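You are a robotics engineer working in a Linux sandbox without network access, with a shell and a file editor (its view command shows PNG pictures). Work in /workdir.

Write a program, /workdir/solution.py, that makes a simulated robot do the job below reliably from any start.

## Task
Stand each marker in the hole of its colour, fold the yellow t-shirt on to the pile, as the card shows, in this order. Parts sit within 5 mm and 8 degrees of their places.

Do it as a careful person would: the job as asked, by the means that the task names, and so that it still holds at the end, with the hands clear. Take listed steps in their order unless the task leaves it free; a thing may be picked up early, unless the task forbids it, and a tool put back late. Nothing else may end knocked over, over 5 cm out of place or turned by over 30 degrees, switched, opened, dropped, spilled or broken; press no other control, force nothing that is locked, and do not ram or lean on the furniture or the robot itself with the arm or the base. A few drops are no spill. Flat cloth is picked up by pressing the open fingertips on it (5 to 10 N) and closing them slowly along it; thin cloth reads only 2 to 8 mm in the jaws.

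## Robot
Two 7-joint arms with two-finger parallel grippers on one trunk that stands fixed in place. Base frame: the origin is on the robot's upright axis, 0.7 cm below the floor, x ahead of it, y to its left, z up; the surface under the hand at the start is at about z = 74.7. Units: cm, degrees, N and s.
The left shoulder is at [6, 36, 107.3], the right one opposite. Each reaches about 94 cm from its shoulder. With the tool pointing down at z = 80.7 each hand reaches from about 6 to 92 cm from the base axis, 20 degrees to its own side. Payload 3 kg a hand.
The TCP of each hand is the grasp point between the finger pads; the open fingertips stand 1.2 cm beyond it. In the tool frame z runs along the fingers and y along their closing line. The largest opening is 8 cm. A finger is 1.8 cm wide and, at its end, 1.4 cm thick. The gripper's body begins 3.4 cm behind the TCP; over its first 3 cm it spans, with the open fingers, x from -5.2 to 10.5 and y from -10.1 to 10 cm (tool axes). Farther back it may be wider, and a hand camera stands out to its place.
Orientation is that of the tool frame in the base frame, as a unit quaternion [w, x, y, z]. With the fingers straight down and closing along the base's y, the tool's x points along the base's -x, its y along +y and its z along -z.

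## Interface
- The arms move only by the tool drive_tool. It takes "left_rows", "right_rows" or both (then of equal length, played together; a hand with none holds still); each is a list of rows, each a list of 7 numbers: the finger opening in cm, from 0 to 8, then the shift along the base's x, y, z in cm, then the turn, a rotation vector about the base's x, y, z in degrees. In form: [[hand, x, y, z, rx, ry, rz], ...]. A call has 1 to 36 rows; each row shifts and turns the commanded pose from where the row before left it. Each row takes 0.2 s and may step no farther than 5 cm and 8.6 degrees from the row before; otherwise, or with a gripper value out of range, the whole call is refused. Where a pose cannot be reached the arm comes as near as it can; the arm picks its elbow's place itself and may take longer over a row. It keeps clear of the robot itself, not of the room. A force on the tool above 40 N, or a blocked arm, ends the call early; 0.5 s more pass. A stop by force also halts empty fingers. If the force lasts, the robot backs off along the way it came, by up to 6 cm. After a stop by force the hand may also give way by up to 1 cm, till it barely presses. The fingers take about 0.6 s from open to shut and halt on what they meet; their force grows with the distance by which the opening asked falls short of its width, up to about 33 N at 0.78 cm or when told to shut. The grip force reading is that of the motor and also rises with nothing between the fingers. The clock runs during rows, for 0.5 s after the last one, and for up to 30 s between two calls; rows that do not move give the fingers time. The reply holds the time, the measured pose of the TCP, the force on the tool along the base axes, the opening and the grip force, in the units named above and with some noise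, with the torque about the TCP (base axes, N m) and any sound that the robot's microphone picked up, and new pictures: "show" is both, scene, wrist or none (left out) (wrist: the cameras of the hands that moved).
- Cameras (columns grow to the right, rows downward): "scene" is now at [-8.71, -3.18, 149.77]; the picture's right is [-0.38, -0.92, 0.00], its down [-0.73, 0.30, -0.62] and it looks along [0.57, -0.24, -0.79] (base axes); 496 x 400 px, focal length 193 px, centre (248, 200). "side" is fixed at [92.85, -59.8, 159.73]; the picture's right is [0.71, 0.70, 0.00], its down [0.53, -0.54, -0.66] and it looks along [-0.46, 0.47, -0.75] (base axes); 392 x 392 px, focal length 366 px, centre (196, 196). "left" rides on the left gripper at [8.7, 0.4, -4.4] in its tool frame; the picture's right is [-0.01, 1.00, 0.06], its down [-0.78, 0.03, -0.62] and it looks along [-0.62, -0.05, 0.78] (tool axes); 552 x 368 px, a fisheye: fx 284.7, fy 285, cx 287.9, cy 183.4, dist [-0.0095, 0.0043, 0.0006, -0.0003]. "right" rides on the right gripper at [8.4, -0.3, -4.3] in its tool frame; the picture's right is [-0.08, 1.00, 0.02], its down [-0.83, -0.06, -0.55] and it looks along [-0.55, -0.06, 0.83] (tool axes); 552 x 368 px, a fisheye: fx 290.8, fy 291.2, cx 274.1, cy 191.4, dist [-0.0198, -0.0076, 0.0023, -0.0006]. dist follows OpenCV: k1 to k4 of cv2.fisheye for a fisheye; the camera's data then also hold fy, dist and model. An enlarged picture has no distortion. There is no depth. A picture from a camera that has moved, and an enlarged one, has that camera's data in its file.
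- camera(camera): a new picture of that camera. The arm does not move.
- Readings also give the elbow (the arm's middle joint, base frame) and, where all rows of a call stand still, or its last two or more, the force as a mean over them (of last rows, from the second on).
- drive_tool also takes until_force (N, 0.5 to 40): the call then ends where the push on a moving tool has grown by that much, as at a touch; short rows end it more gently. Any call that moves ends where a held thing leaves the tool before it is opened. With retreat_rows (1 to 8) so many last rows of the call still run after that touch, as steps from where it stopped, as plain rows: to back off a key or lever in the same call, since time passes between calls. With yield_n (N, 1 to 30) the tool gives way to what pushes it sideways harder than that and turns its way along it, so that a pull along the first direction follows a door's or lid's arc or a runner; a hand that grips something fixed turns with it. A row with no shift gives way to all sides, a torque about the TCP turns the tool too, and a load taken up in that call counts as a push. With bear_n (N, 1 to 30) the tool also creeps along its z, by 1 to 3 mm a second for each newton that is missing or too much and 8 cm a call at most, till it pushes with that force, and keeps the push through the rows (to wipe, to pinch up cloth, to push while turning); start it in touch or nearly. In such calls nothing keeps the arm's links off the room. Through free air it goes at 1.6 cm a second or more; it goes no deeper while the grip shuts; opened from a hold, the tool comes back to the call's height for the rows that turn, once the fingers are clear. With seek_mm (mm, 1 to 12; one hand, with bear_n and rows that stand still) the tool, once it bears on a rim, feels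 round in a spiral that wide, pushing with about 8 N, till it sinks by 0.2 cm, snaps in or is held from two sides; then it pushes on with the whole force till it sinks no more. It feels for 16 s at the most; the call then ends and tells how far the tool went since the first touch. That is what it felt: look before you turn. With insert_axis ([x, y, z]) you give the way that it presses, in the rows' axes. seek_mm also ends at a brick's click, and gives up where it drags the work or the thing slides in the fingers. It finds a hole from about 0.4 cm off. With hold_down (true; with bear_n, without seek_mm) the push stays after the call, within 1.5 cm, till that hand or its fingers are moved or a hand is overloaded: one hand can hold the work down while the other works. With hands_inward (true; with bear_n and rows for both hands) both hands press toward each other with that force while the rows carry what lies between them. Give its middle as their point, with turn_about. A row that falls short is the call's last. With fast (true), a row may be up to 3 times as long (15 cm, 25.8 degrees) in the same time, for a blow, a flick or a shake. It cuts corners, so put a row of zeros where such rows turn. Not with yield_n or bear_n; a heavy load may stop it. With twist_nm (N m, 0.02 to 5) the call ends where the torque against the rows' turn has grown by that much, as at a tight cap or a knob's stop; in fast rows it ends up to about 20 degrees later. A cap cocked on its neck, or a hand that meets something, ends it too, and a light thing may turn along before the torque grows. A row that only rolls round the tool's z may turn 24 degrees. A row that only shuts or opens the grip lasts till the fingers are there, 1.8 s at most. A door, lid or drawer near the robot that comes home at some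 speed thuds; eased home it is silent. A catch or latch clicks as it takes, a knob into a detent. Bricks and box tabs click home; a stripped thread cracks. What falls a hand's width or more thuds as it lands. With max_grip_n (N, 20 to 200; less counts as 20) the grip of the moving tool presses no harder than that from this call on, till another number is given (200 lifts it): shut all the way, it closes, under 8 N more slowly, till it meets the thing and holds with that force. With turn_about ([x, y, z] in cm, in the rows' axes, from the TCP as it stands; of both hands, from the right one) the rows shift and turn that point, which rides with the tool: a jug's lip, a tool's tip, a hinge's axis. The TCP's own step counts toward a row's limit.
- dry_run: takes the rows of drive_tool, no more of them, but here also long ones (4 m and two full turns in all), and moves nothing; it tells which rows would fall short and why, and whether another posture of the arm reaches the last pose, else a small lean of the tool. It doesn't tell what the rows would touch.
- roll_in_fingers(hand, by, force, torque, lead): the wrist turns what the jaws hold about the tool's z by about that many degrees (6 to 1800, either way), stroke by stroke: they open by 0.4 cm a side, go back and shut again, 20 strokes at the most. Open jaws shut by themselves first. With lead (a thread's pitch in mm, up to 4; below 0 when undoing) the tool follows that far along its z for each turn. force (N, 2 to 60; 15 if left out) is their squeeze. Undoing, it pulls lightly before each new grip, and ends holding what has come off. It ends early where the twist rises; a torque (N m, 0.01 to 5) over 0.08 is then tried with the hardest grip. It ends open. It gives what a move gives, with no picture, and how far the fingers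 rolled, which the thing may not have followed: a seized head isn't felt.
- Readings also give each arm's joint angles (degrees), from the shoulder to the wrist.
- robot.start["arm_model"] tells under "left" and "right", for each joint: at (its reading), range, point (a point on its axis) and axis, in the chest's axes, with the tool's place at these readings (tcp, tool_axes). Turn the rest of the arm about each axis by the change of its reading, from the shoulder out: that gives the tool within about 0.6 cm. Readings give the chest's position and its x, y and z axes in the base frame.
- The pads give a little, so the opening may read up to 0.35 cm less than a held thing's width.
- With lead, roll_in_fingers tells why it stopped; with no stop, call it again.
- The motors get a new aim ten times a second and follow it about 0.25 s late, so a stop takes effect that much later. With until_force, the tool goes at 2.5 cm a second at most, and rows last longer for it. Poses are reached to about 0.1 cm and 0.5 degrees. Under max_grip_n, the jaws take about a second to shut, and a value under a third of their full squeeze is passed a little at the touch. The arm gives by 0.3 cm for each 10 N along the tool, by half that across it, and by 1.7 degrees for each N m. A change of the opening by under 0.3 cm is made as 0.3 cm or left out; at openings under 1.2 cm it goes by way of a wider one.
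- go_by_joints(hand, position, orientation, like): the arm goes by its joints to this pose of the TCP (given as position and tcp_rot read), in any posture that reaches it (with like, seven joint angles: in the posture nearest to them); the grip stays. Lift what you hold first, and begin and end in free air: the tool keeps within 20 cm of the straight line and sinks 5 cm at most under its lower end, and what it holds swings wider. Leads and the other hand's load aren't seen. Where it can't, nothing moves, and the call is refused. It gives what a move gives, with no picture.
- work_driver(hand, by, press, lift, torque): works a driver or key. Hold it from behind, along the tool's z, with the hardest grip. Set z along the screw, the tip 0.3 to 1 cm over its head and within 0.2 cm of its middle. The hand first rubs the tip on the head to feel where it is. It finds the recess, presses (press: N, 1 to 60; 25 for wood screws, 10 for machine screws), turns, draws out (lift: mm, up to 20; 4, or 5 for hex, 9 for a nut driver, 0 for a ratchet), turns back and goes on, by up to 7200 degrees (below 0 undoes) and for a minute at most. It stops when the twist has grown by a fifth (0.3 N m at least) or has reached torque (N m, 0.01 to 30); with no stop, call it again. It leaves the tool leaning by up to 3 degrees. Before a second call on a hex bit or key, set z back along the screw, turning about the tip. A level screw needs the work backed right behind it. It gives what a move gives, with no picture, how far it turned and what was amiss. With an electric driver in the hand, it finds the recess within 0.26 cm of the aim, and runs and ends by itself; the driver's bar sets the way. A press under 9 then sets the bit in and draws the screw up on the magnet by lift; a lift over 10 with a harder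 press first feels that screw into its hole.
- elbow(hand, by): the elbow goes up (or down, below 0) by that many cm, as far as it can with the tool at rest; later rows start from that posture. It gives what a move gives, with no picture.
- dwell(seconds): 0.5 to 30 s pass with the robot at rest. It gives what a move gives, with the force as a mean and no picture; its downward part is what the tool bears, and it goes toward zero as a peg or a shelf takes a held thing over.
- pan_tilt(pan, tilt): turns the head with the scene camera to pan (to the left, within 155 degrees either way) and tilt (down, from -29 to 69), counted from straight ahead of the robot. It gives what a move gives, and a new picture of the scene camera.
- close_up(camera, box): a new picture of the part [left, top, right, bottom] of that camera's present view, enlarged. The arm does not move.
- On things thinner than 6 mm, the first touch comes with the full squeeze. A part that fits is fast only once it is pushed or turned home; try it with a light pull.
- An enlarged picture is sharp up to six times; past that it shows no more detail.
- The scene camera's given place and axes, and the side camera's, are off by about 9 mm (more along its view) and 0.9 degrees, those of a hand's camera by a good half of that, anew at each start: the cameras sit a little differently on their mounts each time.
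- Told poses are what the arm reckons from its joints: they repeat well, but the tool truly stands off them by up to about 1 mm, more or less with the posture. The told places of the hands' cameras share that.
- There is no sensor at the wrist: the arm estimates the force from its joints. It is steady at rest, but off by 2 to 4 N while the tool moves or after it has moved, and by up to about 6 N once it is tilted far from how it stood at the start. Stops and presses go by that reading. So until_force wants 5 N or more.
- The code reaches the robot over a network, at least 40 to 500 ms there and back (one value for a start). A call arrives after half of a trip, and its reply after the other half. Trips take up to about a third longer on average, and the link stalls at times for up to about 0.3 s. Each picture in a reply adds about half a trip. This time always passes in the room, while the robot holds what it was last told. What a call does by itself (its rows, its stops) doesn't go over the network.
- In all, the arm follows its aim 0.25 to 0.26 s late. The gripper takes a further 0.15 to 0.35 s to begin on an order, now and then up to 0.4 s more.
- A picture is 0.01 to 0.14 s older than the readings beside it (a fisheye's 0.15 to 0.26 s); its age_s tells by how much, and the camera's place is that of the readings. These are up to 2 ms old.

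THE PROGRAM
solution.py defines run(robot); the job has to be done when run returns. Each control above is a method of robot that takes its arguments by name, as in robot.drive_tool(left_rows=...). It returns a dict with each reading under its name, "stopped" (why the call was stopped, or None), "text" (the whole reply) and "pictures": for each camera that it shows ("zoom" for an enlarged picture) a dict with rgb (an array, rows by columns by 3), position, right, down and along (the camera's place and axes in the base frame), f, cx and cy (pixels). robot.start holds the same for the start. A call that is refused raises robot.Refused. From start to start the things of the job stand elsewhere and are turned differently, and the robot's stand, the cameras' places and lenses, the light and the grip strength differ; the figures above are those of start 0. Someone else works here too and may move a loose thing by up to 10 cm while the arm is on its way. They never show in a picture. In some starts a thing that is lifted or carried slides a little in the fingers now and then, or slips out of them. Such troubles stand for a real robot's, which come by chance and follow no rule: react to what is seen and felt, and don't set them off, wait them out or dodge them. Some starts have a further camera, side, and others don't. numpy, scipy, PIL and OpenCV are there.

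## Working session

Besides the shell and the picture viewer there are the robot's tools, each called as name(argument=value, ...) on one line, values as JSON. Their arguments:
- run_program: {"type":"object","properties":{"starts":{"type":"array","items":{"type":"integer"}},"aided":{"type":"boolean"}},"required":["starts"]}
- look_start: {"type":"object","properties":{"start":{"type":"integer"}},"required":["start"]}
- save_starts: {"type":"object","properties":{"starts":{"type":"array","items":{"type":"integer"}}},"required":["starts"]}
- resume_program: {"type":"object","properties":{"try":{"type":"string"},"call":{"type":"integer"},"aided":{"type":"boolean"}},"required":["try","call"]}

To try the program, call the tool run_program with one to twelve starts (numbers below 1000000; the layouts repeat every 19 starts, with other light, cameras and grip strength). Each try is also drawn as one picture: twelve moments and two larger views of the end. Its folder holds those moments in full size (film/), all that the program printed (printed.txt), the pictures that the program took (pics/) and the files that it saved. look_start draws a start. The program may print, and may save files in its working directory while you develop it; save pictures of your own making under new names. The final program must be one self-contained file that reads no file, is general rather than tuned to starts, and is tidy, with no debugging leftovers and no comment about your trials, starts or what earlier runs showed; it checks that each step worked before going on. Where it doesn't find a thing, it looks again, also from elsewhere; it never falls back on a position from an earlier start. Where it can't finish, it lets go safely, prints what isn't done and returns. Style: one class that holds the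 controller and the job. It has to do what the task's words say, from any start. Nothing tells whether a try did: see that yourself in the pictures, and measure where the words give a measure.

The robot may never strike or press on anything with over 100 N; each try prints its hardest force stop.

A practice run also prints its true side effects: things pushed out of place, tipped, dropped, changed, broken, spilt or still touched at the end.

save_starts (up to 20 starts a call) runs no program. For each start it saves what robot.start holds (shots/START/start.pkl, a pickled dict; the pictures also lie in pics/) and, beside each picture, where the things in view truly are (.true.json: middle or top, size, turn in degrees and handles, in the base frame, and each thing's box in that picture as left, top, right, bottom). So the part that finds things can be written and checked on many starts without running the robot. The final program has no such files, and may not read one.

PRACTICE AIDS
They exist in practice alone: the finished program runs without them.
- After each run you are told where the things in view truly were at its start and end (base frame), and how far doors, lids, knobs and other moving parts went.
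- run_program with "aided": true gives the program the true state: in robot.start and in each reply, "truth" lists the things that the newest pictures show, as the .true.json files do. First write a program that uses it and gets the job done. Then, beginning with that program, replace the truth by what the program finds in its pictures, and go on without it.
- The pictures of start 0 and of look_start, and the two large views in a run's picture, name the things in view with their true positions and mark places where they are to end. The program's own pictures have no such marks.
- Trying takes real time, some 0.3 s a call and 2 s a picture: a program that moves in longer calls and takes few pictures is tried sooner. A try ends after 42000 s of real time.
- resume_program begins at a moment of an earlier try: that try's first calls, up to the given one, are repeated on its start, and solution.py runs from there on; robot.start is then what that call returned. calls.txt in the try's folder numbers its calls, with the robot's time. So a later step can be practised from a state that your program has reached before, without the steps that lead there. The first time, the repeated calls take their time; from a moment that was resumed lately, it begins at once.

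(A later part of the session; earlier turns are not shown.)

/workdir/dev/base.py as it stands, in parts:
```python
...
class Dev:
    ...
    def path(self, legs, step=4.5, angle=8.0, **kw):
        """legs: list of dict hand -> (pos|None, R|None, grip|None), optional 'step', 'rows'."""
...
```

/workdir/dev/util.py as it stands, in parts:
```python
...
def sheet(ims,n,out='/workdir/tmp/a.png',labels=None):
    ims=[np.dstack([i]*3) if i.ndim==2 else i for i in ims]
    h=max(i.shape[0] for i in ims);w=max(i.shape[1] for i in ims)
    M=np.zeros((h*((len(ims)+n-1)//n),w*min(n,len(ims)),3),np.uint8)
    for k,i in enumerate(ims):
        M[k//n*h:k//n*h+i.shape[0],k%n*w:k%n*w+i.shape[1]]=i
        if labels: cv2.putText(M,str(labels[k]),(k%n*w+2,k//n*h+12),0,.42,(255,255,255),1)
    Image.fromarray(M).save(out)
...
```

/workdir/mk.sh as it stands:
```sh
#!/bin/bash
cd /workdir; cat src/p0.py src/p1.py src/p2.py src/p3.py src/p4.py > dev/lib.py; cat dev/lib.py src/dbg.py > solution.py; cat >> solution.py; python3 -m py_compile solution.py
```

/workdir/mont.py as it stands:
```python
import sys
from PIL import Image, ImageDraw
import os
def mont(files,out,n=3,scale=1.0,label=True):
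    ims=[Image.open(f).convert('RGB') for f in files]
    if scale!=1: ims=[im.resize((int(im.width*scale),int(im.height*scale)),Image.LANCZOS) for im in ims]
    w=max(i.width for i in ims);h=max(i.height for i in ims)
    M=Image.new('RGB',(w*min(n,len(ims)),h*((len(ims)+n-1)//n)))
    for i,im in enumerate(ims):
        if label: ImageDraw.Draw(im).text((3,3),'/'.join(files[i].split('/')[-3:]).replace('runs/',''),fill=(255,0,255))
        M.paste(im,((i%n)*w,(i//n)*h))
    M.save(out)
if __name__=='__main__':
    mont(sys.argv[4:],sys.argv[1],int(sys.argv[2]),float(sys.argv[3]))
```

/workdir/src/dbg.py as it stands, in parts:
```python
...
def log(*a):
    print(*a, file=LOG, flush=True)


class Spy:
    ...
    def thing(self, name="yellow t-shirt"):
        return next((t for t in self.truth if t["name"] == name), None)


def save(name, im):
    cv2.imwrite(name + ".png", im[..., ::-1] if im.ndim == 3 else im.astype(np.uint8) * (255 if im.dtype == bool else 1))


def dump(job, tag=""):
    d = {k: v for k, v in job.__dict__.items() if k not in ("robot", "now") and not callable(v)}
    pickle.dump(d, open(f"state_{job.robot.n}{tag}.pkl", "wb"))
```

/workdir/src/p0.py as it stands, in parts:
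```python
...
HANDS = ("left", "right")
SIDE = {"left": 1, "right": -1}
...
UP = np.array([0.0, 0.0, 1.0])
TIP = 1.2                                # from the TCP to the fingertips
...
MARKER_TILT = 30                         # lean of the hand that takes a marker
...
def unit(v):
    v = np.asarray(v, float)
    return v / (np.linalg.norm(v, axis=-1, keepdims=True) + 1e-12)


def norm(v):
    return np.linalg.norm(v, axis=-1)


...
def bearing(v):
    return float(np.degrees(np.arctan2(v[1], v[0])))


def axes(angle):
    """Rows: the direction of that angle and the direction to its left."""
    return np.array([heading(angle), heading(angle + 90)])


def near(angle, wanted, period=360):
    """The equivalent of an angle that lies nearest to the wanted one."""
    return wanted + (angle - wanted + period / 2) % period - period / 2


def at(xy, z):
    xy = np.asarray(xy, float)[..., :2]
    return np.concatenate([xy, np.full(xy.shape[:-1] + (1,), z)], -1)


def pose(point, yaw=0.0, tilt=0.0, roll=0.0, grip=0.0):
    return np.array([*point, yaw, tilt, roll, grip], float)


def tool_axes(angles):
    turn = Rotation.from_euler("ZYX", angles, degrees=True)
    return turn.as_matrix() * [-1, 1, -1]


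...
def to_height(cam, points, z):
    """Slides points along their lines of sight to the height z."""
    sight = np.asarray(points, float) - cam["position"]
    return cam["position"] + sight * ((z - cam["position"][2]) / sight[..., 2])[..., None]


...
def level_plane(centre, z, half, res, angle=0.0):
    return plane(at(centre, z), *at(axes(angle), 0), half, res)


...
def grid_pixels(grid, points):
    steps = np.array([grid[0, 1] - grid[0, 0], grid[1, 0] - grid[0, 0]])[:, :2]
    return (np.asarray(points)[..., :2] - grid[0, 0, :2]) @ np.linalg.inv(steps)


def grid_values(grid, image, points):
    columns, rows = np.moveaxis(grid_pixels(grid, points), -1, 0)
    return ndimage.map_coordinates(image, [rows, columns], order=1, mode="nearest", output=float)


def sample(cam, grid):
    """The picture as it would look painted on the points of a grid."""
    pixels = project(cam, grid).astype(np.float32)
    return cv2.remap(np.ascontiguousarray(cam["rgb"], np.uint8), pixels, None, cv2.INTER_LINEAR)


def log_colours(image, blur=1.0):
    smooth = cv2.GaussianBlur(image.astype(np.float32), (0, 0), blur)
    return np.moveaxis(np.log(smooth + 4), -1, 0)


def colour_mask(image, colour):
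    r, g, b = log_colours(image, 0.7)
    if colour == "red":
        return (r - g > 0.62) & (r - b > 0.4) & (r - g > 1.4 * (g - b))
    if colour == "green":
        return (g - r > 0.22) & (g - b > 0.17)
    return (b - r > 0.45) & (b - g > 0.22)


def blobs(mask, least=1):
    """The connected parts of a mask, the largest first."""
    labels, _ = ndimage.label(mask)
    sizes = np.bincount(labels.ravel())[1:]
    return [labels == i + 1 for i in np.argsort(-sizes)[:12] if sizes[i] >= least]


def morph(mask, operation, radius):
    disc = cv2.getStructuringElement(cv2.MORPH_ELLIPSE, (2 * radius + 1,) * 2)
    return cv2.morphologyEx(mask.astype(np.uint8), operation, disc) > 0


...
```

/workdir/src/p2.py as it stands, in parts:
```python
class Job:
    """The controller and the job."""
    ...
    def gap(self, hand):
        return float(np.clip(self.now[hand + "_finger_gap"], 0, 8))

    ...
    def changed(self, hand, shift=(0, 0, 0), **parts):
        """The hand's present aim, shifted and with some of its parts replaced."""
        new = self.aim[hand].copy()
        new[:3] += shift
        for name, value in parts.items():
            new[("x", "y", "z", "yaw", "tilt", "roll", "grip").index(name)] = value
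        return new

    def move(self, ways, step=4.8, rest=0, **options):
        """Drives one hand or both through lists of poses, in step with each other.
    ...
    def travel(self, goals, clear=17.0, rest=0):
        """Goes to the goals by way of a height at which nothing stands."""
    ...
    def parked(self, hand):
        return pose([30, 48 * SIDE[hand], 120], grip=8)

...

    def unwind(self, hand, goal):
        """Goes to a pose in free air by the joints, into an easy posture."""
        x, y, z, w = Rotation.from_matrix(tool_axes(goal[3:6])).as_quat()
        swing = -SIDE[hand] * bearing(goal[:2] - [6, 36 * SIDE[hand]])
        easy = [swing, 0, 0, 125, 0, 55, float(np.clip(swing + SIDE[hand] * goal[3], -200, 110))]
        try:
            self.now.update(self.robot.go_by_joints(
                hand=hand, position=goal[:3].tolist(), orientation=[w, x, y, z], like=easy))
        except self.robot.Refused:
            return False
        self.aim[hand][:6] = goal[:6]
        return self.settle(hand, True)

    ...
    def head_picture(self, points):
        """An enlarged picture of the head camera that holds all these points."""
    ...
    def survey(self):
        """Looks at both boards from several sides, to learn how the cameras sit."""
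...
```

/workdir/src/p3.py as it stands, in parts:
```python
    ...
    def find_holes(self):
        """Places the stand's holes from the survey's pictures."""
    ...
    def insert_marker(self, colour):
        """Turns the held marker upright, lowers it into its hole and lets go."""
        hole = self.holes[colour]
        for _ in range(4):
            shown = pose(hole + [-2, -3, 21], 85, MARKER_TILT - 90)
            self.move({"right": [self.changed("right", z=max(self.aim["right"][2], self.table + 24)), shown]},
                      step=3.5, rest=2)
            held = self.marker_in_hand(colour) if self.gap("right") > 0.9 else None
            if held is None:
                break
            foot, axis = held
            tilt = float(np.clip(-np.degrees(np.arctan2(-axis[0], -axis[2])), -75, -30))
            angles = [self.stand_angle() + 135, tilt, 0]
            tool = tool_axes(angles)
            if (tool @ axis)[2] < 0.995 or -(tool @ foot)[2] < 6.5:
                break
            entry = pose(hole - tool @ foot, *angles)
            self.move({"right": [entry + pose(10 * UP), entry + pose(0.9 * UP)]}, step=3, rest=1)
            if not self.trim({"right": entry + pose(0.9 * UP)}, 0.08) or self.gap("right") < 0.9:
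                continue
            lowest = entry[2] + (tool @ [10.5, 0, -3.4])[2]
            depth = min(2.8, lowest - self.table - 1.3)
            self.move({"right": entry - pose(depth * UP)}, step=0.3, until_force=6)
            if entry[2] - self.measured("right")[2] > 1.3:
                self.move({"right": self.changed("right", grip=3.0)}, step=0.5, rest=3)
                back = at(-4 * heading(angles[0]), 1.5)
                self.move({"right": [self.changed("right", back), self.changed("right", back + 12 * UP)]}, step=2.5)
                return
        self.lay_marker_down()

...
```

run_program(starts=[3,16,11,4], aided=true)

```text
start 3: the program ran to its end; ended at 197 s after 101 calls; force stops 0; side effects: none; picture: runs/008_start3/film.png
truly, at the start (base frame, cm): fabric marker middle [45.9, -36.7, 74.7], turned 5.0 degrees; fabric marker middle [49.5, -37.4, 74.7], turned 7.0 degrees; fabric marker middle [41.6, -39.3, 74.7], turned 17.0 degrees; yellow t-shirt middle [41.9, 1.1, 76.3], its own corners (two of the hem, then the upper outer ends) [[45.3, 4.5, 73.6], [41.7, -0.1, 74.5], [30.0, 2.7, 73.5], [52.8, -6.1, 73.5]], the middle of its top edge [32.6, -1.7, 73.6], 23% lying open; marker board middle [49.8, -37.2, 73.7], turned -83.0 degrees; marker stand middle [58.1, -36.2, 76.1], turned -83.0 degrees; folded t-shirt middle [57.7, 28.9, 77.0]; folded t-shirt middle [58.1, 29.1, 75.0]; shirt board middle [57.6, 29.3, 73.7], turned -109.0 degrees
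truly, at the end (base frame, cm): fabric marker middle [57.7, -31.8, 80.8], turned -8.0 degrees; fabric marker middle [58.2, -36.2, 80.8], turned 4.0 degrees; fabric marker middle [58.8, -40.8, 80.8], turned -8.0 degrees; yellow t-shirt middle [41.9, 1.1, 76.3], its own corners (two of the hem, then the upper outer ends) [[45.3, 4.5, 73.6], [41.7, -0.1, 74.5], [30.0, 2.7, 73.5], [52.8, -6.1, 73.5]], the middle of its top edge [32.6, -1.7, 73.6], 23% lying open

start 16: the program ran to its end; ended at 233 s after 128 calls; force stops 0; side effects: none; picture: runs/008_start16/film.png
truly, at the start (base frame, cm): fabric marker middle [50.7, -14.0, 75.5], turned 173.0 degrees; fabric marker middle [54.9, -13.1, 75.5], turned -15.0 degrees; fabric marker middle [45.8, -12.6, 75.5], turned -28.0 degrees; yellow t-shirt middle [45.5, 23.6, 77.2], its own corners (two of the hem, then the upper outer ends) [[56.4, 24.9, 74.4], [49.1, 25.4, 74.3], [46.4, 18.3, 74.3], [42.8, 15.2, 74.3]], the middle of its top edge [37.3, 20.4, 74.3], 23% lying open; marker board middle [54.4, -13.2, 74.5], turned -92.0 degrees; marker stand middle [63.5, -13.5, 76.9], turned -92.0 degrees; folding card middle [92.9, 23.0, 87.5], turned -85.0 degrees
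truly, at the end (base frame, cm): fabric marker middle [63.7, -9.1, 81.4], turned -16.0 degrees; fabric marker middle [63.7, -13.5, 81.4], turned -17.0 degrees; fabric marker middle [63.5, -18.0, 81.4], turned -16.0 degrees; yellow t-shirt middle [45.5, 23.6, 77.2], its own corners (two of the hem, then the upper outer ends) [[56.4, 24.9, 74.4], [49.1, 25.4, 74.3], [46.4, 18.3, 74.3], [42.8, 15.2, 74.3]], the middle of its top edge [37.3, 20.4, 74.3], 23% lying open

start 11: the program ran to its end; ended at 209 s after 105 calls; force stops 0; side effects: none; picture: runs/008_start11/film.png
truly, at the start (base frame, cm): fabric marker middle [37.8, -52.3, 75.8], turned -35.0 degrees; fabric marker middle [44.9, -52.6, 75.8], turned 171.0 degrees; fabric marker middle [33.6, -52.0, 75.8], turned -26.0 degrees; yellow t-shirt middle [45.4, -14.8, 77.6], its own corners (two of the hem, then the upper outer ends) [[41.3, -20.0, 75.6], [39.7, -19.7, 74.7], [47.7, -23.7, 74.6], [37.8, -7.4, 74.6]], the middle of its top edge [51.9, -16.8, 75.0], 19% lying open; marker board middle [43.0, -53.4, 74.8], turned -98.0 degrees; marker stand middle [51.9, -54.5, 77.1], turned -98.0 degrees; folded t-shirt middle [57.1, 19.0, 78.1]; folded t-shirt middle [57.4, 19.2, 76.1]; shirt board middle [56.9, 19.5, 74.8], turned -111.0 degrees
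truly, at the end (base frame, cm): fabric marker middle [52.5, -50.3, 81.5], turned 37.0 degrees; fabric marker middle [52.0, -54.6, 81.5], turned -37.0 degrees; fabric marker middle [51.4, -58.8, 81.5], turned -23.0 degrees; yellow t-shirt middle [45.4, -14.8, 77.6], its own corners (two of the hem, then the upper outer ends) [[41.3, -20.0, 75.6], [39.7, -19.7, 74.7], [47.7, -23.7, 74.6], [37.8, -7.4, 74.6]], the middle of its top edge [51.9, -16.8, 75.0], 19% lying open

start 4: the program crashed; ended at 44 s after 26 calls; force stops 0; side effects: none; picture: runs/008_start4/film.png
truly, at the start (base frame, cm): fabric marker middle [40.5, -39.8, 75.3], turned 140.0 degrees; fabric marker middle [45.9, -40.7, 75.3], turned -45.0 degrees; fabric marker middle [35.7, -38.4, 75.3], turned -23.0 degrees; yellow t-shirt middle [42.4, -0.4, 76.9], its own corners (two of the hem, then the upper outer ends) [[33.9, -0.6, 74.9], [39.2, -4.7, 74.1], [51.3, -8.7, 74.1], [35.7, 1.5, 74.1]], the middle of its top edge [48.1, -0.7, 74.7], 20% lying open; marker board middle [44.9, -40.6, 74.3], turned -96.0 degrees; marker stand middle [53.6, -41.6, 76.6], turned -96.0 degrees
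truly, at the end (base frame, cm): fabric marker middle [40.5, -39.8, 75.3], turned 140.0 degrees; fabric marker middle [45.9, -40.7, 75.3], turned -45.0 degrees; fabric marker middle [35.7, -38.4, 75.3], turned -23.0 degrees; yellow t-shirt middle [42.4, -0.4, 76.9], its own corners (two of the hem, then the upper outer ends) [[33.9, -0.6, 74.9], [39.2, -4.7, 74.1], [51.3, -8.7, 74.1], [35.7, 1.5, 74.1]], the middle of its top edge [48.1, -0.7, 74.7], 20% lying open
Traceback (most recent call last):
  File "solution.py", line 806, in run
    log(j.stand_markers(), j.table, j.holes)
        ~~~~~~~~~~~~~~~^^
  File "solution.py", line 741, in stand_markers
    self.find_holes()
    ~~~~~~~~~~~~~~~^^
  File "solution.py", line 533, in find_holes
    raise RuntimeError("the stand's holes are not to be seen")
RuntimeError: the stand's holes are not to be seen
```

```bash
cd /workdir; grep -v "^#" runs/008_start*/log.txt | cut -c1-900; grep STOP runs/008*/log.txt | grep -v feel_table| cut -c9-270; python3 mont.py tmp/a.png 4 0.7 $(for d in runs/008*; do ls $d/pics/*.png | tail -1; done)
```

```text
runs/008_start11/log.txt:[] 74.63 {'red': array([ 52.59, -50.22,  79.2 ]), 'green': array([ 51.44, -58.78,  79.2 ]), 'blue': array([ 52.  , -54.49,  79.2 ])}
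runs/008_start11/log.txt:[([52.5, -50.3, 81.5], 0, [75.9, 87.2]), ([52.0, -54.6, 81.5], 0, [75.9, 87.2]), ([51.4, -58.8, 81.5], 0, [75.9, 87.2])]
runs/008_start16/log.txt:[] 74.24 {'red': array([63.74, -8.99, 78.94]), 'green': array([ 63.46, -17.91,  78.94]), 'blue': array([ 63.59, -13.45,  78.94])}
runs/008_start16/log.txt:[([63.7, -9.1, 81.4], 0, [75.6, 87.3]), ([63.7, -13.5, 81.4], 0, [75.6, 87.3]), ([63.5, -18.0, 81.4], 0, [75.6, 87.3])]
runs/008_start3/log.txt:[] 73.5 {'red': array([ 57.71, -31.74,  78.25]), 'green': array([ 58.79, -40.8 ,  78.25]), 'blue': array([ 58.25, -36.28,  78.25])}
runs/008_start3/log.txt:[([57.7, -31.8, 80.8], 0, [74.8, 86.8]), ([58.2, -36.2, 80.8], 0, [74.8, 86.8]), ([58.8, -40.8, 80.8], 0, [74.8, 86.8])]
_start16/log.txt:#95 t=172.9 real=167 drive_tool insert_marker<stand_markers<run r[61.8, -20.78, 99.93] F[1.0, -2.4, -0.6] gap1.5 q[-74, 75, 85, 124, -21, 43, -75] STOP stopped in row 3 (right hand): the arm was blocked; the commanded pose is now the measured on
_start16/log.txt:#98 t=175.6 real=171 drive_tool insert_marker<stand_markers<run r[61.8, -20.66, 99.74] F[-0.2, -1.9, 0.7] gap1.5 q[-73, 75, 85, 124, -21, 43, -75] STOP stopped in row 3 (right hand): the arm was blocked; the commanded pose is now the measured on
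_start16/log.txt:#101 t=178.2 real=174 drive_tool insert_marker<stand_markers<run r[61.76, -20.66, 99.8] F[-0.9, -1.0, 1.3] gap1.5 q[-73, 75, 85, 124, -21, 43, -75] STOP stopped in row 3 (right hand): the arm was blocked; the commanded pose is now the measured o
_start16/log.txt:#104 t=180.7 real=177 drive_tool insert_marker<stand_markers<run r[61.84, -20.74, 99.78] F[1.2, -2.0, 0.3] gap1.5 q[-74, 75, 85, 124, -21, 42, -75] STOP stopped in row 3 (right hand): the arm was blocked; the commanded pose is now the measured o
_start16/log.txt:#117 t=212.7 real=212 drive_tool insert_marker<stand_markers<run r[61.39, -21.1, 99.91] F[0.2, -1.0, -0.2] gap1.5 q[-76, 72, 85, 129, -23, 34, -70] STOP stopped in row 27 (right hand): the arm was blocked (forearm on something outside); the comm
_start16/log.txt:#119 t=214.8 real=215 drive_tool insert_marker<stand_markers<run r[61.95, -20.79, 99.68] F[0.9, -1.7, -1.1] gap1.5 q[-72, 73, 85, 122, -18, 45, -78] STOP stopped in row 3 (right hand): the arm was blocked (forearm on something outside); the comm
```

View /workdir/tmp/a.png

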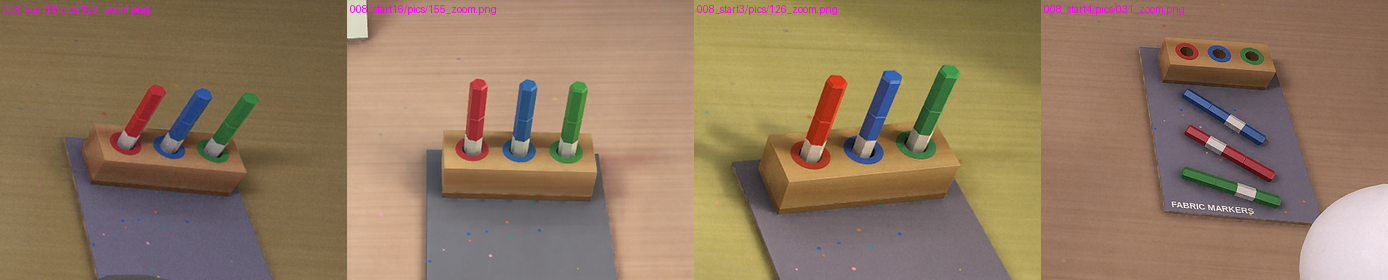

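```bash
cd /workdir; python3 - <<'E'
s=open('src/p0.py').read()
old=s[s.index("def colour_mask"):s.index("def blobs")]
new='''def colour_mask(image, colour):
    """Where a marker's colour is at least half as strong as at its strongest."""
    r, g, b = log_colours(image, 0.7)
    score, plain, least = {
        "red": (np.minimum(r - g, r - b) - 0.3 * np.maximum(g - b, 0), 0.15, 0.38),
        "green": (np.minimum(g - r, g - b), -0.08, 0.07),
        "blue": (np.minimum(b - r, 1.5 * (b - g)), 0.05, 0.2)}[colour]
    strongest = cv2.erode(score, np.ones((5, 5), np.uint8)).max()
    return (score > max(least, plain + 0.45 * (strongest - plain))) & (image.max(-1) > 18)


'''
open('src/p0.py','w').write(s.replace(old,new))
s=open('src/p2.py').read()
old=s[s.index("    def unwind"):s.index("        try:\n            self.now.update(self.robot.go_by")]
new='''    def unwind(self, hand, goal):
        """Goes to a pose in free air by the joints, into a posture with the elbow up."""
        x, y, z, w = Rotation.from_matrix(tool_axes(goal[3:6])).as_quat()
        wrist = goal[:3] - 20 * tool_axes(goal[3:6])[:, 2]
        swing = -SIDE[hand] * bearing(wrist[:2] - [6, 36 * SIDE[hand]])
        spin = swing + SIDE[hand] * goal[3]
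        bend = goal[4] * np.sin(np.radians(spin))
        easy = [swing, 10, 0, 115, float(bend), 70, float(np.clip(spin - 0.4 * bend, -200, 110))]
'''
open('src/p2.py','w').write(s.replace(old,new))
s=open('src/p3.py').read()
old=s[s.index("            shown = pose("):s.index("            held = self.marker_in_hand")]
new='''            shown = pose(hole + [-2, -3, 21], bearing(hole[:2] - [6, -36]) + 95, MARKER_TILT - 90)
            self.move({"right": self.changed("right", z=max(self.aim["right"][2], self.table + 26))}, step=3.5)
            if not self.unwind("right", shown + pose(4 * UP)):
                self.move({"right": self.changed("right", yaw=shown[3])})
            self.move({"right": shown}, step=3.5, rest=2)
'''
open('src/p3.py','w').write(s.replace(old,new))
E
cat > src/p4.py <<'E'

    # --------------------------------------------------- seeing the shirt

    def find_room(self):
        """The middle of the free top between the boards, and the table's axes there."""
        grid = self.map_grid
        between = (grid[..., 1] < self.pile_spot[1]) & (grid[..., 1] > self.board_spot[1]) & (grid[..., 0] < 68)
        self.middle = grid.reshape(-1, 3)[np.where(between, self.room, 0).argmax(), :2]
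        self.frame = axes(self.table_angle)

    def spot(self, ahead, left, height):
        return at(self.middle + np.array([ahead, left]) @ self.frame, self.table + height)

    def shirt_in(self, cam, grid):
        """Masks of the shirt and of its white picture, in a view painted on a grid."""
        res = norm(grid[0, 1] - grid[0, 0])
        image = sample(cam, grid)
        r, g, b = log_colours(image)
        yellow, red = (r + g) / 2 - b, r - g
        inside = (grid_values(self.map_grid, self.room, grid) > 0.8) & morph(image.max(-1) > 8, cv2.MORPH_ERODE, 3)
        values = yellow[inside]
        values = values[values > np.median(values) - 0.75]
        cloth = np.percentile(values, 97)
        ring = inside & (grid_values(self.map_grid, self.room, grid) < 4)
        wood = np.median(yellow[ring & (yellow < cloth - 0.15)])
        cloth = np.median(values[values > (wood + cloth) / 2])
        stand = np.min([norm(to_height(cam, grid, h[2] - 2) - h + 2 * UP) for h in self.holes.values()], 0)
        mask = (yellow > (wood + cloth) / 2) & (red < 0.6 * yellow) & (stand > 5)
        parts = blobs(morph(mask, cv2.MORPH_OPEN, 2), 25 / res ** 2)
        parts = [p for p in parts if (p & inside).sum() > 0.15 * p.sum()]
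        if not parts:
            return image, None, None
        white = morph(yellow < min(wood - 0.1, 0.25), cv2.MORPH_OPEN, 1) & inside
        white = morph(white, cv2.MORPH_DILATE, 3) & morph(parts[0], cv2.MORPH_DILATE, int(8 / res))
        whole = ndimage.binary_fill_holes(blobs(np.any(parts, 0) | white)[0])
        return image, whole, morph(whole & (yellow < wood - 0.05), cv2.MORPH_OPEN, 2)

    def look_at_shirt(self):
        grid = level_plane(self.middle, self.table + 0.4, (36, 38), 0.2, self.table_angle)
        cam = self.head_picture([self.spot(a, b, 0) for a, b in ((-30, 0), (-16, 32), (-16, -32), (32, 30), (32, -30))])
        return (grid,) + self.shirt_in(cam, grid)

    # ------------------------------------------------- handling the shirt

    def easy_yaw(self, hand, point, angle, period=180):
        """The equivalent yaw that keeps the wrist nearest to the middle of its range."""
        return near(angle, bearing(point[:2] - [6, 36 * SIDE[hand]]) - 45 * SIDE[hand], period)

    def pinch(self, grasps, press=7):
        """Presses the open fingers on the cloth and shuts them."""
        self.travel({h: g + pose(1.0 * UP) for h, g in grasps.items()})
        self.move({h: [self.aim[h]] * 3 + [self.changed(h, grip=0)] for h in grasps}, step=0.5, rest=2, bear_n=press)
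        return all(self.gap(h) > 0.1 for h in grasps)
E
./mk.sh <<'E'
def shot(j,tag):
    grid,im,m,w=j.look_at_shirt(); t=j.robot.thing(); log(tag,t)
    im=im.copy()
    if m is not None:
        cv2.drawContours(im,cv2.findContours(m.astype(np.uint8),0,1)[0],-1,(255,0,255),1)
    for i,c in enumerate(t['own_corners']+[t['neck']]):
        cv2.circle(im,tuple(grid_pixels(grid,np.array(c)).astype(int).tolist()),3,[(255,0,0),(255,0,0),(0,0,255),(0,0,255),(0,255,0)][i],-1)
    save(f'v{j.robot.n:03d}_{tag}',im)
    return grid,m,t
def air(j,tag):
    c=j.head_picture([j.spot(-5,b,h) for b in (-32,32) for h in (0,58)]); log(tag,j.robot.thing()); save(f'v{j.robot.n:03d}_{tag}',cv2.resize(c['rgb'],(380,306)))
def run(robot):
    j=Job(Spy(robot))
    var=int(robot.start['left_position'][0]*100)%2; log('variant',var)
    j.survey(); j.find_holes(); j.find_room(); dump(j)
    grid,m,t=shot(j,'start')
    c=np.array(t['centre'])[:2]
    S=max(np.array(t['own_corners'])[2:,:2],key=lambda p:norm(p-c))
    h='right' if S[1]<5 else 'left'; o='left' if h=='right' else 'right'; s=SIDE[h]
    def grasp(h,tip,out):
        if var==0:
            p=tip-2.2*out; return pose(at(p,j.table+TIP+.3),j.easy_yaw(h,p,bearing(out)),grip=4)
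        p=tip-1.6*out; return pose(at(p,j.table+TIP+.3),j.easy_yaw(h,p,bearing(out)+90),grip=4.5)
    j.pinch({h:grasp(h,S,unit(S-c))})
    j.move({h:[j.changed(h,6*UP),pose(j.spot(0,-8*s,60),-90*s)]},rest=1)
    air(j,'hang')
    j.move({h:[pose(j.spot(-2,-4*s,48),-90*s),pose(j.spot(-14,30*s,22),-90*s)]})
    grid,m,t=shot(j,'laid')
    P=grid[m][:,:2]; d=unit(j.spot(0,-8*s,0)-j.spot(-14,30*s,0))[:2]
    tip=P[(P@d).argmax()]; out=unit(tip-P[norm(P-tip)<5].mean(0))
    j.pinch({o:grasp(o,tip,out)})
    D=norm(j.aim[h][:3]-j.aim[o][:3])-3; log('D',D)
    j.move({o:[j.changed(o,at(-d*3,8)),pose(j.spot(0,-s*D/2,42),90*s)],h:[j.aim[h],pose(j.spot(0,s*D/2,42),-90*s)]})
    j.move({k:j.changed(k,at(SIDE[k]*7*j.frame[1],0)) for k in HANDS},step=.5,until_force=6)
    D=norm(j.aim[h][:3]-j.aim[o][:3]); log('D',D)
    air(j,'taut')
    j.move({k:[pose(j.spot(a,SIDE[k]*(D/2-.5),z),-90*SIDE[k]) for a,z in ((14,38),(8,26),(-14,5),(-18,4))] for k in HANDS})
    j.move({k:[j.changed(k,grip=3)]*3+[j.changed(k,18*UP,grip=3),j.parked(k)] for k in HANDS})
    shot(j,'end'); dump(j)
E
```

```text
(no output)
```

run_program(starts=[0,3,4,6,9,12,13,17], aided=true)

```text
start 0: the program ran to its end; ended at 89 s after 41 calls; force stops 0; side effects: none; picture: runs/009_start0/film.png
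truly, at the start (base frame, cm): fabric marker middle [45.6, -42.6, 76.0], turned 12.0 degrees; fabric marker middle [52.1, -41.7, 76.0], turned 11.0 degrees; fabric marker middle [40.9, -42.6, 76.0], turned -3.0 degrees; yellow t-shirt middle [49.7, -5.0, 77.5], its own corners (two of the hem, then the upper outer ends) [[56.0, -6.2, 75.8], [54.6, 0.5, 74.8], [40.3, 3.1, 75.0], [59.5, -2.9, 74.8]], the middle of its top edge [50.0, -6.4, 74.9], 21% lying open; folding card middle [87.5, -1.7, 87.9], turned -84.0 degrees; marker board middle [50.4, -41.3, 75.0], turned -82.0 degrees; marker stand middle [58.6, -40.1, 77.4], turned -82.0 degrees
truly, at the end (base frame, cm): fabric marker middle [45.6, -42.6, 76.0], turned 12.0 degrees; fabric marker middle [52.1, -41.7, 76.0], turned 11.0 degrees; fabric marker middle [40.9, -42.6, 76.0], turned -3.0 degrees; yellow t-shirt middle [36.3, -9.9, 75.3], its own corners (two of the hem, then the upper outer ends) [[28.1, 17.0, 74.8], [42.4, -6.1, 74.8], [32.9, -30.5, 75.5], [55.2, 0.4, 75.4]], the middle of its top edge [46.9, -23.6, 74.8], 63% lying open; marker board middle [50.4, -41.3, 75.0], turned -82.0 degrees; folded t-shirt middle [45.6, 27.9, 78.2]; folded t-shirt middle [46.0, 28.1, 76.3]; shirt board middle [45.5, 28.3, 75.0], turned -110.0 degrees; marker stand middle [58.6, -40.1, 77.4], turned -82.0 degrees

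start 3: the program ran to its end; ended at 98 s after 41 calls; force stops 0; side effects: none; picture: runs/009_start3/film.png
truly, at the start (base frame, cm): fabric marker middle [45.9, -36.7, 74.7], turned 5.0 degrees; fabric marker middle [49.5, -37.4, 74.7], turned 7.0 degrees; fabric marker middle [41.6, -39.3, 74.7], turned 17.0 degrees; yellow t-shirt middle [41.9, 1.1, 76.3], its own corners (two of the hem, then the upper outer ends) [[45.3, 4.5, 73.6], [41.7, -0.1, 74.5], [30.0, 2.7, 73.5], [52.8, -6.1, 73.5]], the middle of its top edge [32.6, -1.7, 73.6], 23% lying open; marker board middle [49.8, -37.2, 73.7], turned -83.0 degrees; marker stand middle [58.1, -36.2, 76.1], turned -83.0 degrees; folded t-shirt middle [57.7, 28.9, 77.0]; folded t-shirt middle [58.1, 29.1, 75.0]; shirt board middle [57.6, 29.3, 73.7], turned -109.0 degrees
truly, at the end (base frame, cm): fabric marker middle [45.9, -36.7, 74.7], turned 5.0 degrees; fabric marker middle [49.5, -37.4, 74.7], turned 7.0 degrees; fabric marker middle [41.6, -39.3, 74.7], turned 17.0 degrees; yellow t-shirt middle [35.8, -7.6, 74.6], its own corners (two of the hem, then the upper outer ends) [[50.0, -5.6, 75.1], [32.7, 15.9, 74.3], [44.6, 9.2, 74.2], [29.0, -27.7, 75.1]], the middle of its top edge [45.4, -15.7, 73.9], 46% lying open

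start 4: the program crashed; ended at 44 s after 26 calls; force stops 0; side effects: none; picture: runs/009_start4/film.png
truly, at the start (base frame, cm): fabric marker middle [40.5, -39.8, 75.3], turned 140.0 degrees; fabric marker middle [45.9, -40.7, 75.3], turned -45.0 degrees; fabric marker middle [35.7, -38.4, 75.3], turned -23.0 degrees; yellow t-shirt middle [42.4, -0.4, 76.9], its own corners (two of the hem, then the upper outer ends) [[33.9, -0.6, 74.9], [39.2, -4.7, 74.1], [51.3, -8.7, 74.1], [35.7, 1.5, 74.1]], the middle of its top edge [48.1, -0.7, 74.7], 20% lying open; marker board middle [44.9, -40.6, 74.3], turned -96.0 degrees; marker stand middle [53.6, -41.6, 76.6], turned -96.0 degrees
truly, at the end (base frame, cm): fabric marker middle [40.5, -39.8, 75.3], turned 140.0 degrees; fabric marker middle [45.9, -40.7, 75.3], turned -45.0 degrees; fabric marker middle [35.7, -38.4, 75.3], turned -23.0 degrees; yellow t-shirt middle [42.4, -0.4, 76.9], its own corners (two of the hem, then the upper outer ends) [[33.9, -0.6, 74.9], [39.2, -4.7, 74.1], [51.3, -8.7, 74.1], [35.7, 1.5, 74.1]], the middle of its top edge [48.1, -0.7, 74.7], 20% lying open
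Traceback (most recent call last):
  File "solution.py", line 877, in run
    j.survey(); j.find_holes(); j.find_room(); dump(j)
                ~~~~~~~~~~~~^^
  File "solution.py", line 538, in find_holes
    raise RuntimeError("the stand's holes are not to be seen")
RuntimeError: the stand's holes are not to be seen

start 6: the program ran to its end; ended at 91 s after 41 calls; force stops 0; side effects: none; picture: runs/009_start6/film.png
truly, at the start (base frame, cm): fabric marker middle [48.9, -24.6, 75.6], turned 7.0 degrees; fabric marker middle [55.2, -24.5, 75.6], turned -24.0 degrees; fabric marker middle [43.5, -23.0, 75.6], turned -7.0 degrees; yellow t-shirt middle [54.6, 16.4, 77.5], its own corners (two of the hem, then the upper outer ends) [[46.7, 16.6, 74.5], [54.0, 16.9, 74.4], [58.7, 6.2, 74.4], [49.8, 24.5, 74.4]], the middle of its top edge [62.8, 13.5, 74.8], 20% lying open; marker board middle [53.0, -23.7, 74.6], turned -95.0 degrees; marker stand middle [61.8, -24.5, 76.9], turned -95.0 degrees; folding card middle [96.0, 2.5, 87.6], turned -105.0 degrees
truly, at the end (base frame, cm): fabric marker middle [48.9, -24.6, 75.6], turned 7.0 degrees; fabric marker middle [55.2, -24.5, 75.6], turned -24.0 degrees; fabric marker middle [43.5, -23.0, 75.6], turned -7.0 degrees; yellow t-shirt middle [51.0, 20.7, 75.0], its own corners (two of the hem, then the upper outer ends) [[38.6, -3.3, 74.7], [58.2, 15.9, 75.9], [43.8, 35.9, 75.2], [67.2, 6.2, 74.4]], the middle of its top edge [62.9, 31.9, 74.5], 55% lying open

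start 9: the program ran to its end; ended at 89 s after 41 calls; force stops 0; side effects: none; picture: runs/009_start9/film.png
truly, at the start (base frame, cm): fabric marker middle [50.0, -42.1, 74.6], turned -20.0 degrees; fabric marker middle [55.1, -42.1, 74.6], turned -16.0 degrees; fabric marker middle [42.8, -40.5, 74.6], turned 3.0 degrees; yellow t-shirt middle [53.7, -5.3, 75.8], its own corners (two of the hem, then the upper outer ends) [[62.1, -8.1, 73.4], [56.7, -5.4, 73.4], [48.7, 6.6, 73.3], [57.3, -11.8, 73.3]], the middle of its top edge [44.4, -0.5, 73.8], 22% lying open; marker board middle [53.0, -42.5, 73.5], turned -101.0 degrees; marker stand middle [61.8, -44.3, 76.0], turned -101.0 degrees; folded t-shirt middle [64.2, 28.4, 76.7]; folded t-shirt middle [64.6, 28.6, 74.8]; shirt board middle [64.1, 28.8, 73.5], turned -105.0 degrees; folding card middle [95.1, -9.3, 86.5], turned -82.0 degrees
truly, at the end (base frame, cm): fabric marker middle [50.0, -42.1, 74.6], turned -20.0 degrees; fabric marker middle [55.1, -42.1, 74.6], turned -16.0 degrees; fabric marker middle [42.8, -40.5, 74.6], turned 3.0 degrees; yellow t-shirt middle [46.4, -7.8, 74.2], its own corners (two of the hem, then the upper outer ends) [[62.6, -22.2, 73.5], [63.8, 7.2, 73.9], [40.7, 14.8, 74.0], [38.9, -28.3, 75.3]], the middle of its top edge [50.5, -8.0, 73.5], 61% lying open

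start 12: the program ran to its end; ended at 79 s after 41 calls; force stops 0; side effects: none; picture: runs/009_start12/film.png
truly, at the start (base frame, cm): fabric marker middle [51.1, -47.6, 75.1], turned -178.0 degrees; fabric marker middle [55.5, -46.5, 75.1], turned -176.0 degrees; fabric marker middle [47.4, -50.3, 75.1], turned 177.0 degrees; yellow t-shirt middle [44.9, -10.2, 77.4], its own corners (two of the hem, then the upper outer ends) [[37.8, -13.0, 74.0], [44.4, -14.9, 74.0], [54.9, -10.4, 74.1], [34.9, -10.0, 73.9]], the middle of its top edge [42.0, -11.2, 74.1], 18% lying open; marker board middle [55.4, -46.9, 74.1], turned -69.0 degrees; marker stand middle [64.2, -43.6, 76.6], turned -69.0 degrees; folded t-shirt middle [58.4, 20.8, 77.4]; folded t-shirt middle [58.6, 21.2, 75.4]; shirt board middle [58.1, 21.1, 74.1], turned -78.0 degrees
truly, at the end (base frame, cm): fabric marker middle [51.1, -47.6, 75.1], turned -178.0 degrees; fabric marker middle [55.5, -46.5, 75.1], turned -176.0 degrees; fabric marker middle [47.4, -50.3, 75.1], turned 177.0 degrees; yellow t-shirt middle [78.0, -26.2, 76.7], its own corners (two of the hem, then the upper outer ends) [[77.2, -34.4, 74.0], [84.7, -26.7, 74.0], [75.7, -13.0, 73.9], [69.7, -26.5, 73.9]], the middle of its top edge [82.2, -26.3, 74.0], 22% lying open; folding card middle [98.2, -11.6, 87.1], turned -84.0 degrees; folded t-shirt middle [58.4, 20.8, 77.4]; folded t-shirt middle [58.6, 21.2, 75.4]; shirt board middle [58.1, 21.1, 74.1], turned -78.0 degrees; marker stand middle [64.2, -43.6, 76.6], turned -69.0 degrees

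start 13: the program crashed; ended at 42 s after 26 calls; force stops 0; side effects: none; picture: runs/009_start13/film.png
truly, at the start (base frame, cm): fabric marker middle [43.6, -36.3, 74.6], turned -7.0 degrees; fabric marker middle [49.8, -38.3, 74.6], turned 167.0 degrees; fabric marker middle [39.1, -37.1, 74.6], turned -22.0 degrees; yellow t-shirt middle [44.5, 3.3, 76.5], its own corners (two of the hem, then the upper outer ends) [[36.7, 2.2, 73.4], [43.8, 3.7, 73.4], [50.1, -6.2, 73.4], [38.5, 10.5, 73.4]], the middle of its top edge [53.0, 1.7, 73.8], 20% lying open; folding card middle [89.4, -2.7, 86.5], turned -97.0 degrees; marker board middle [48.9, -36.9, 73.6], turned -95.0 degrees; marker stand middle [58.0, -37.6, 75.9], turned -95.0 degrees
truly, at the end (base frame, cm): fabric marker middle [43.6, -36.3, 74.6], turned -7.0 degrees; fabric marker middle [49.8, -38.3, 74.6], turned 167.0 degrees; fabric marker middle [39.1, -37.1, 74.6], turned -22.0 degrees; yellow t-shirt middle [44.5, 3.3, 76.5], its own corners (two of the hem, then the upper outer ends) [[36.7, 2.2, 73.4], [43.8, 3.7, 73.4], [50.1, -6.2, 73.4], [38.5, 10.5, 73.4]], the middle of its top edge [53.0, 1.7, 73.8], 20% lying open
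Traceback (most recent call last):
  File "solution.py", line 877, in run
    j.survey(); j.find_holes(); j.find_room(); dump(j)
                ~~~~~~~~~~~~^^
  File "solution.py", line 538, in find_holes
    raise RuntimeError("the stand's holes are not to be seen")
RuntimeError: the stand's holes are not to be seen

start 17: the program ran to its end; ended at 91 s after 41 calls; force stops 0; side effects: none; picture: runs/009_start17/film.png
truly, at the start (base frame, cm): fabric marker middle [48.6, -16.5, 74.6], turned -164.0 degrees; fabric marker middle [53.7, -14.5, 74.6], turned 14.0 degrees; fabric marker middle [43.9, -14.2, 74.6], turned 5.0 degrees; yellow t-shirt middle [53.7, 24.0, 76.4], its own corners (two of the hem, then the upper outer ends) [[61.6, 23.6, 73.4], [54.4, 23.5, 73.4], [49.9, 34.3, 73.4], [58.3, 15.7, 73.4]], the middle of its top edge [45.6, 27.1, 73.8], 20% lying open; marker stand middle [61.5, -16.3, 76.0], turned -95.0 degrees; marker board middle [52.4, -15.6, 73.6], turned -95.0 degrees; tea towel middle [64.3, -58.1, 75.0], its own corners [[52.2, -61.0, 73.4], [61.5, -57.1, 73.4], [71.3, -65.1, 73.4], [62.7, -47.5, 73.4]], 24% lying open
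truly, at the end (base frame, cm): fabric marker middle [48.6, -16.5, 74.6], turned -164.0 degrees; fabric marker middle [53.7, -14.5, 74.6], turned 14.0 degrees; fabric marker middle [43.9, -14.2, 74.6], turned 5.0 degrees; yellow t-shirt middle [47.1, 19.0, 74.0], its own corners (two of the hem, then the upper outer ends) [[65.1, 4.9, 74.2], [66.1, 34.2, 74.1], [43.2, 41.7, 74.5], [38.2, -2.6, 74.8]], the middle of its top edge [48.8, 18.4, 74.5], 66% lying open
```

```bash
cd /workdir; grep -E "^(variant|D )" runs/009_start*/log.txt | cut -c10-40 | tr '\n' ' '; tail -n +26 runs/009_start0/log.txt | cut -c1-260; cat > vs.py <<'E'
import sys,glob
sys.path.insert(0,'/workdir/dev')
from util import *
# vs.py scale ncol pattern...
sc=float(sys.argv[1]); n=int(sys.argv[2]); fs=sys.argv[3:]
sheet([cv2.resize(np.array(Image.open(f).convert('RGB')),None,fx=sc,fy=sc,interpolation=cv2.INTER_AREA if sc<1 else cv2.INTER_CUBIC) for f in fs],n,labels=[f.split('/')[1].split('_',1)[1].replace('start','s')+' '+f.split('/')[-1][:-4] for f in fs])
E
python3 vs.py .5 10 runs/009*/v*.png
```

```text
start0/log.txt:variant 0 start0/log.txt:D 36.06761346921 start0/log.txt:D 50.06761346921 start12/log.txt:variant 1 start12/log.txt:D 13.5372816505 start12/log.txt:D 30.1109565596 start13/log.txt:variant 0 start17/log.txt:variant 0 start17/log.txt:D 33.0074112747 start17/log.txt:D 45.2900099359 start3/log.txt:variant 0 start3/log.txt:D 31.77088923622 start3/log.txt:D 42.60247058563 start4/log.txt:variant 0 start6/log.txt:variant 0 start6/log.txt:D 32.97563495268 start6/log.txt:D 46.97563495268 start9/log.txt:variant 1 start9/log.txt:D 32.50462723308 start9/log.txt:D 40.72703033612 #25 t=44.6 real=48 drive_tool travel<park<feel_table r[30.0, -48.05, 119.71] F[-1.4, 0.4, -1.2] gap7.99 q[-16, -54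, -7, 144, -5, 90, -20] 
#26 t=44.6 real=49 close_up head_picture<head_picture_of<find_holes 
#27 t=44.6 real=51 close_up head_picture<look_at_shirt<shot 
start {'name': 'yellow t-shirt', 'centre': [49.7, -5.0, 77.5], 'corners': [[37.4, -6.5, 75.0], [56.0, -13.8, 75.6], [61.2, -1.8, 75.0], [39.3, 3.5, 76.0]], 'top_z': 83.9, 'own_corners': [[56.0, -6.2, 75.8], [54.6, 0.5, 74.8], [40.3, 3.1, 75.0], [59.5, -2.9, 74
#28 t=51.4 real=72 drive_tool travel<pinch<run r[41.88, 1.68, 76.96] F[-0.8, 1.1, -0.2] gap3.89 q[37, 29, 8, 131, -12, 20, -85] 
#29 t=55.0 real=154 drive_tool pinch<run<<module> r[41.96, 1.73, 76.1] F[-2.3, -0.7, 7.0] gap0.35 q[37, 31, 8, 130, -12, 20, -84] 
#30 t=58.7 real=228 drive_tool run<<module><_run_code r[46.55, -0.91, 134.46] F[-0.8, 1.0, -1.5] gap0.35 q[28, 2, 13, 76, 0, 102, -49] 
#31 t=58.7 real=233 close_up head_picture<air<run 
hang {'name': 'yellow t-shirt', 'centre': [46.0, -3.2, 108.9], 'corners': [[37.7, -5.7, 91.2], [49.1, -8.7, 93.1], [54.2, 1.0, 88.1], [46.1, 6.4, 97.0]], 'top_z': 134.8, 'own_corners': [[52.4, 0.1, 86.4], [43.2, -1.6, 101.1], [46.8, 1.1, 132.9], [41.4, -7.1, 9
#32 t=62.5 real=308 drive_tool run<<module><_run_code r[36.22, -39.98, 96.41] F[-0.9, 1.7, 0.1] gap0.35 q[9, -38, -20, 170, -16, 47, -86] 
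#33 t=62.5 real=315 close_up head_picture<look_at_shirt<shot 
laid {'name': 'yellow t-shirt', 'centre': [40.3, -27.7, 79.9], 'corners': [[33.1, -40.0, 91.5], [37.5, -42.6, 92.6], [46.0, -9.9, 75.2], [40.7, -4.6, 75.6]], 'top_z': 96.7, 'own_corners': [[41.4, -4.3, 74.8], [40.1, -23.4, 76.1], [36.4, -38.0, 94.9], [45.6, -1
#34 t=67.6 real=397 drive_tool travel<pinch<run l[41.15, -7.06, 77.11] F[0.3, 0.4, 1.1] gap4.0 q[56, 32, -4, 124, 6, 24, -49] 
#35 t=71.7 real=461 drive_tool pinch<run<<module> l[41.2, -7.05, 76.14] F[0.8, 0.6, 7.3] gap0.16 q[56, 34, -4, 124, 6, 23, -49] 
D 36.06761346921172
#36 t=74.5 real=504 drive_tool run<<module><_run_code l[45.52, 9.29, 116.47] F[0.2, -0.3, -0.6] gap0.16 q[50, -16, -15, 121, -4, 74, -52] r[49.05, -26.7, 116.41] F[-0.6, 1.0, -0.9] gap0.32 q[22, -22, -8, 128, -3, 74, -75] 
#37 t=78.1 real=539 drive_tool run<<module><_run_code l[44.95, 16.22, 116.47] F[1.3, -3.1, -0.1] gap0.16 q[47, -23, -17, 128, -7, 75, -57] r[49.73, -33.65, 116.35] F[-1.7, 4.8, -0.4] gap0.32 q[18, -23, -13, 128, -5, 74, -82] 
D 50.06761346921172
#38 t=78.1 real=542 close_up head_picture<air<run 
taut {'name': 'yellow t-shirt', 'centre': [47.5, -11.5, 107.5], 'corners': [[45.0, 18.1, 114.7], [49.1, -35.5, 115.3], [51.4, -35.1, 113.0], [45.0, 18.1, 114.7]], 'top_z': 116.7, 'own_corners': [[45.7, 17.3, 114.3], [43.9, -7.5, 98.9], [50.0, -31.7, 114.9], [4
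#39 t=82.8 real=599 drive_tool run<<module><_run_code l[27.05, 14.14, 78.45] F[0.3, -2.0, 0.4] gap0.16 q[54, 8, -4, 170, 17, 2, -55] r[31.74, -34.92, 78.39] F[0.3, 3.4, 0.0] gap0.32 q[8, 8, 11, 174, 56, -2, -128] 
#40 t=88.3 real=621 drive_tool run<<module><_run_code l[27.07, 14.14, 87.44] F[0.7, -0.4, -0.1] gap2.97 q[60, -18, -19, 173, -14, 25, -35] r[31.93, -34.93, 85.14] F[-1.2, 0.5, -1.3] gap3.02 q[126, 79, -89, 174, 90, 79, -138] 
#41 t=88.3 real=622 close_up head_picture<look_at_shirt<shot 
end {'name': 'yellow t-shirt', 'centre': [36.3, -9.9, 75.3], 'corners': [[28.9, -32.8, 75.6], [44.8, -27.6, 75.2], [55.1, 1.6, 75.2], [26.4, 16.2, 75.4]], 'top_z': 78.0, 'own_corners': [[28.1, 17.0, 74.8], [42.4, -6.1, 74.8], [32.9, -30.5, 75.5], [55.2, 0.4, 7
```

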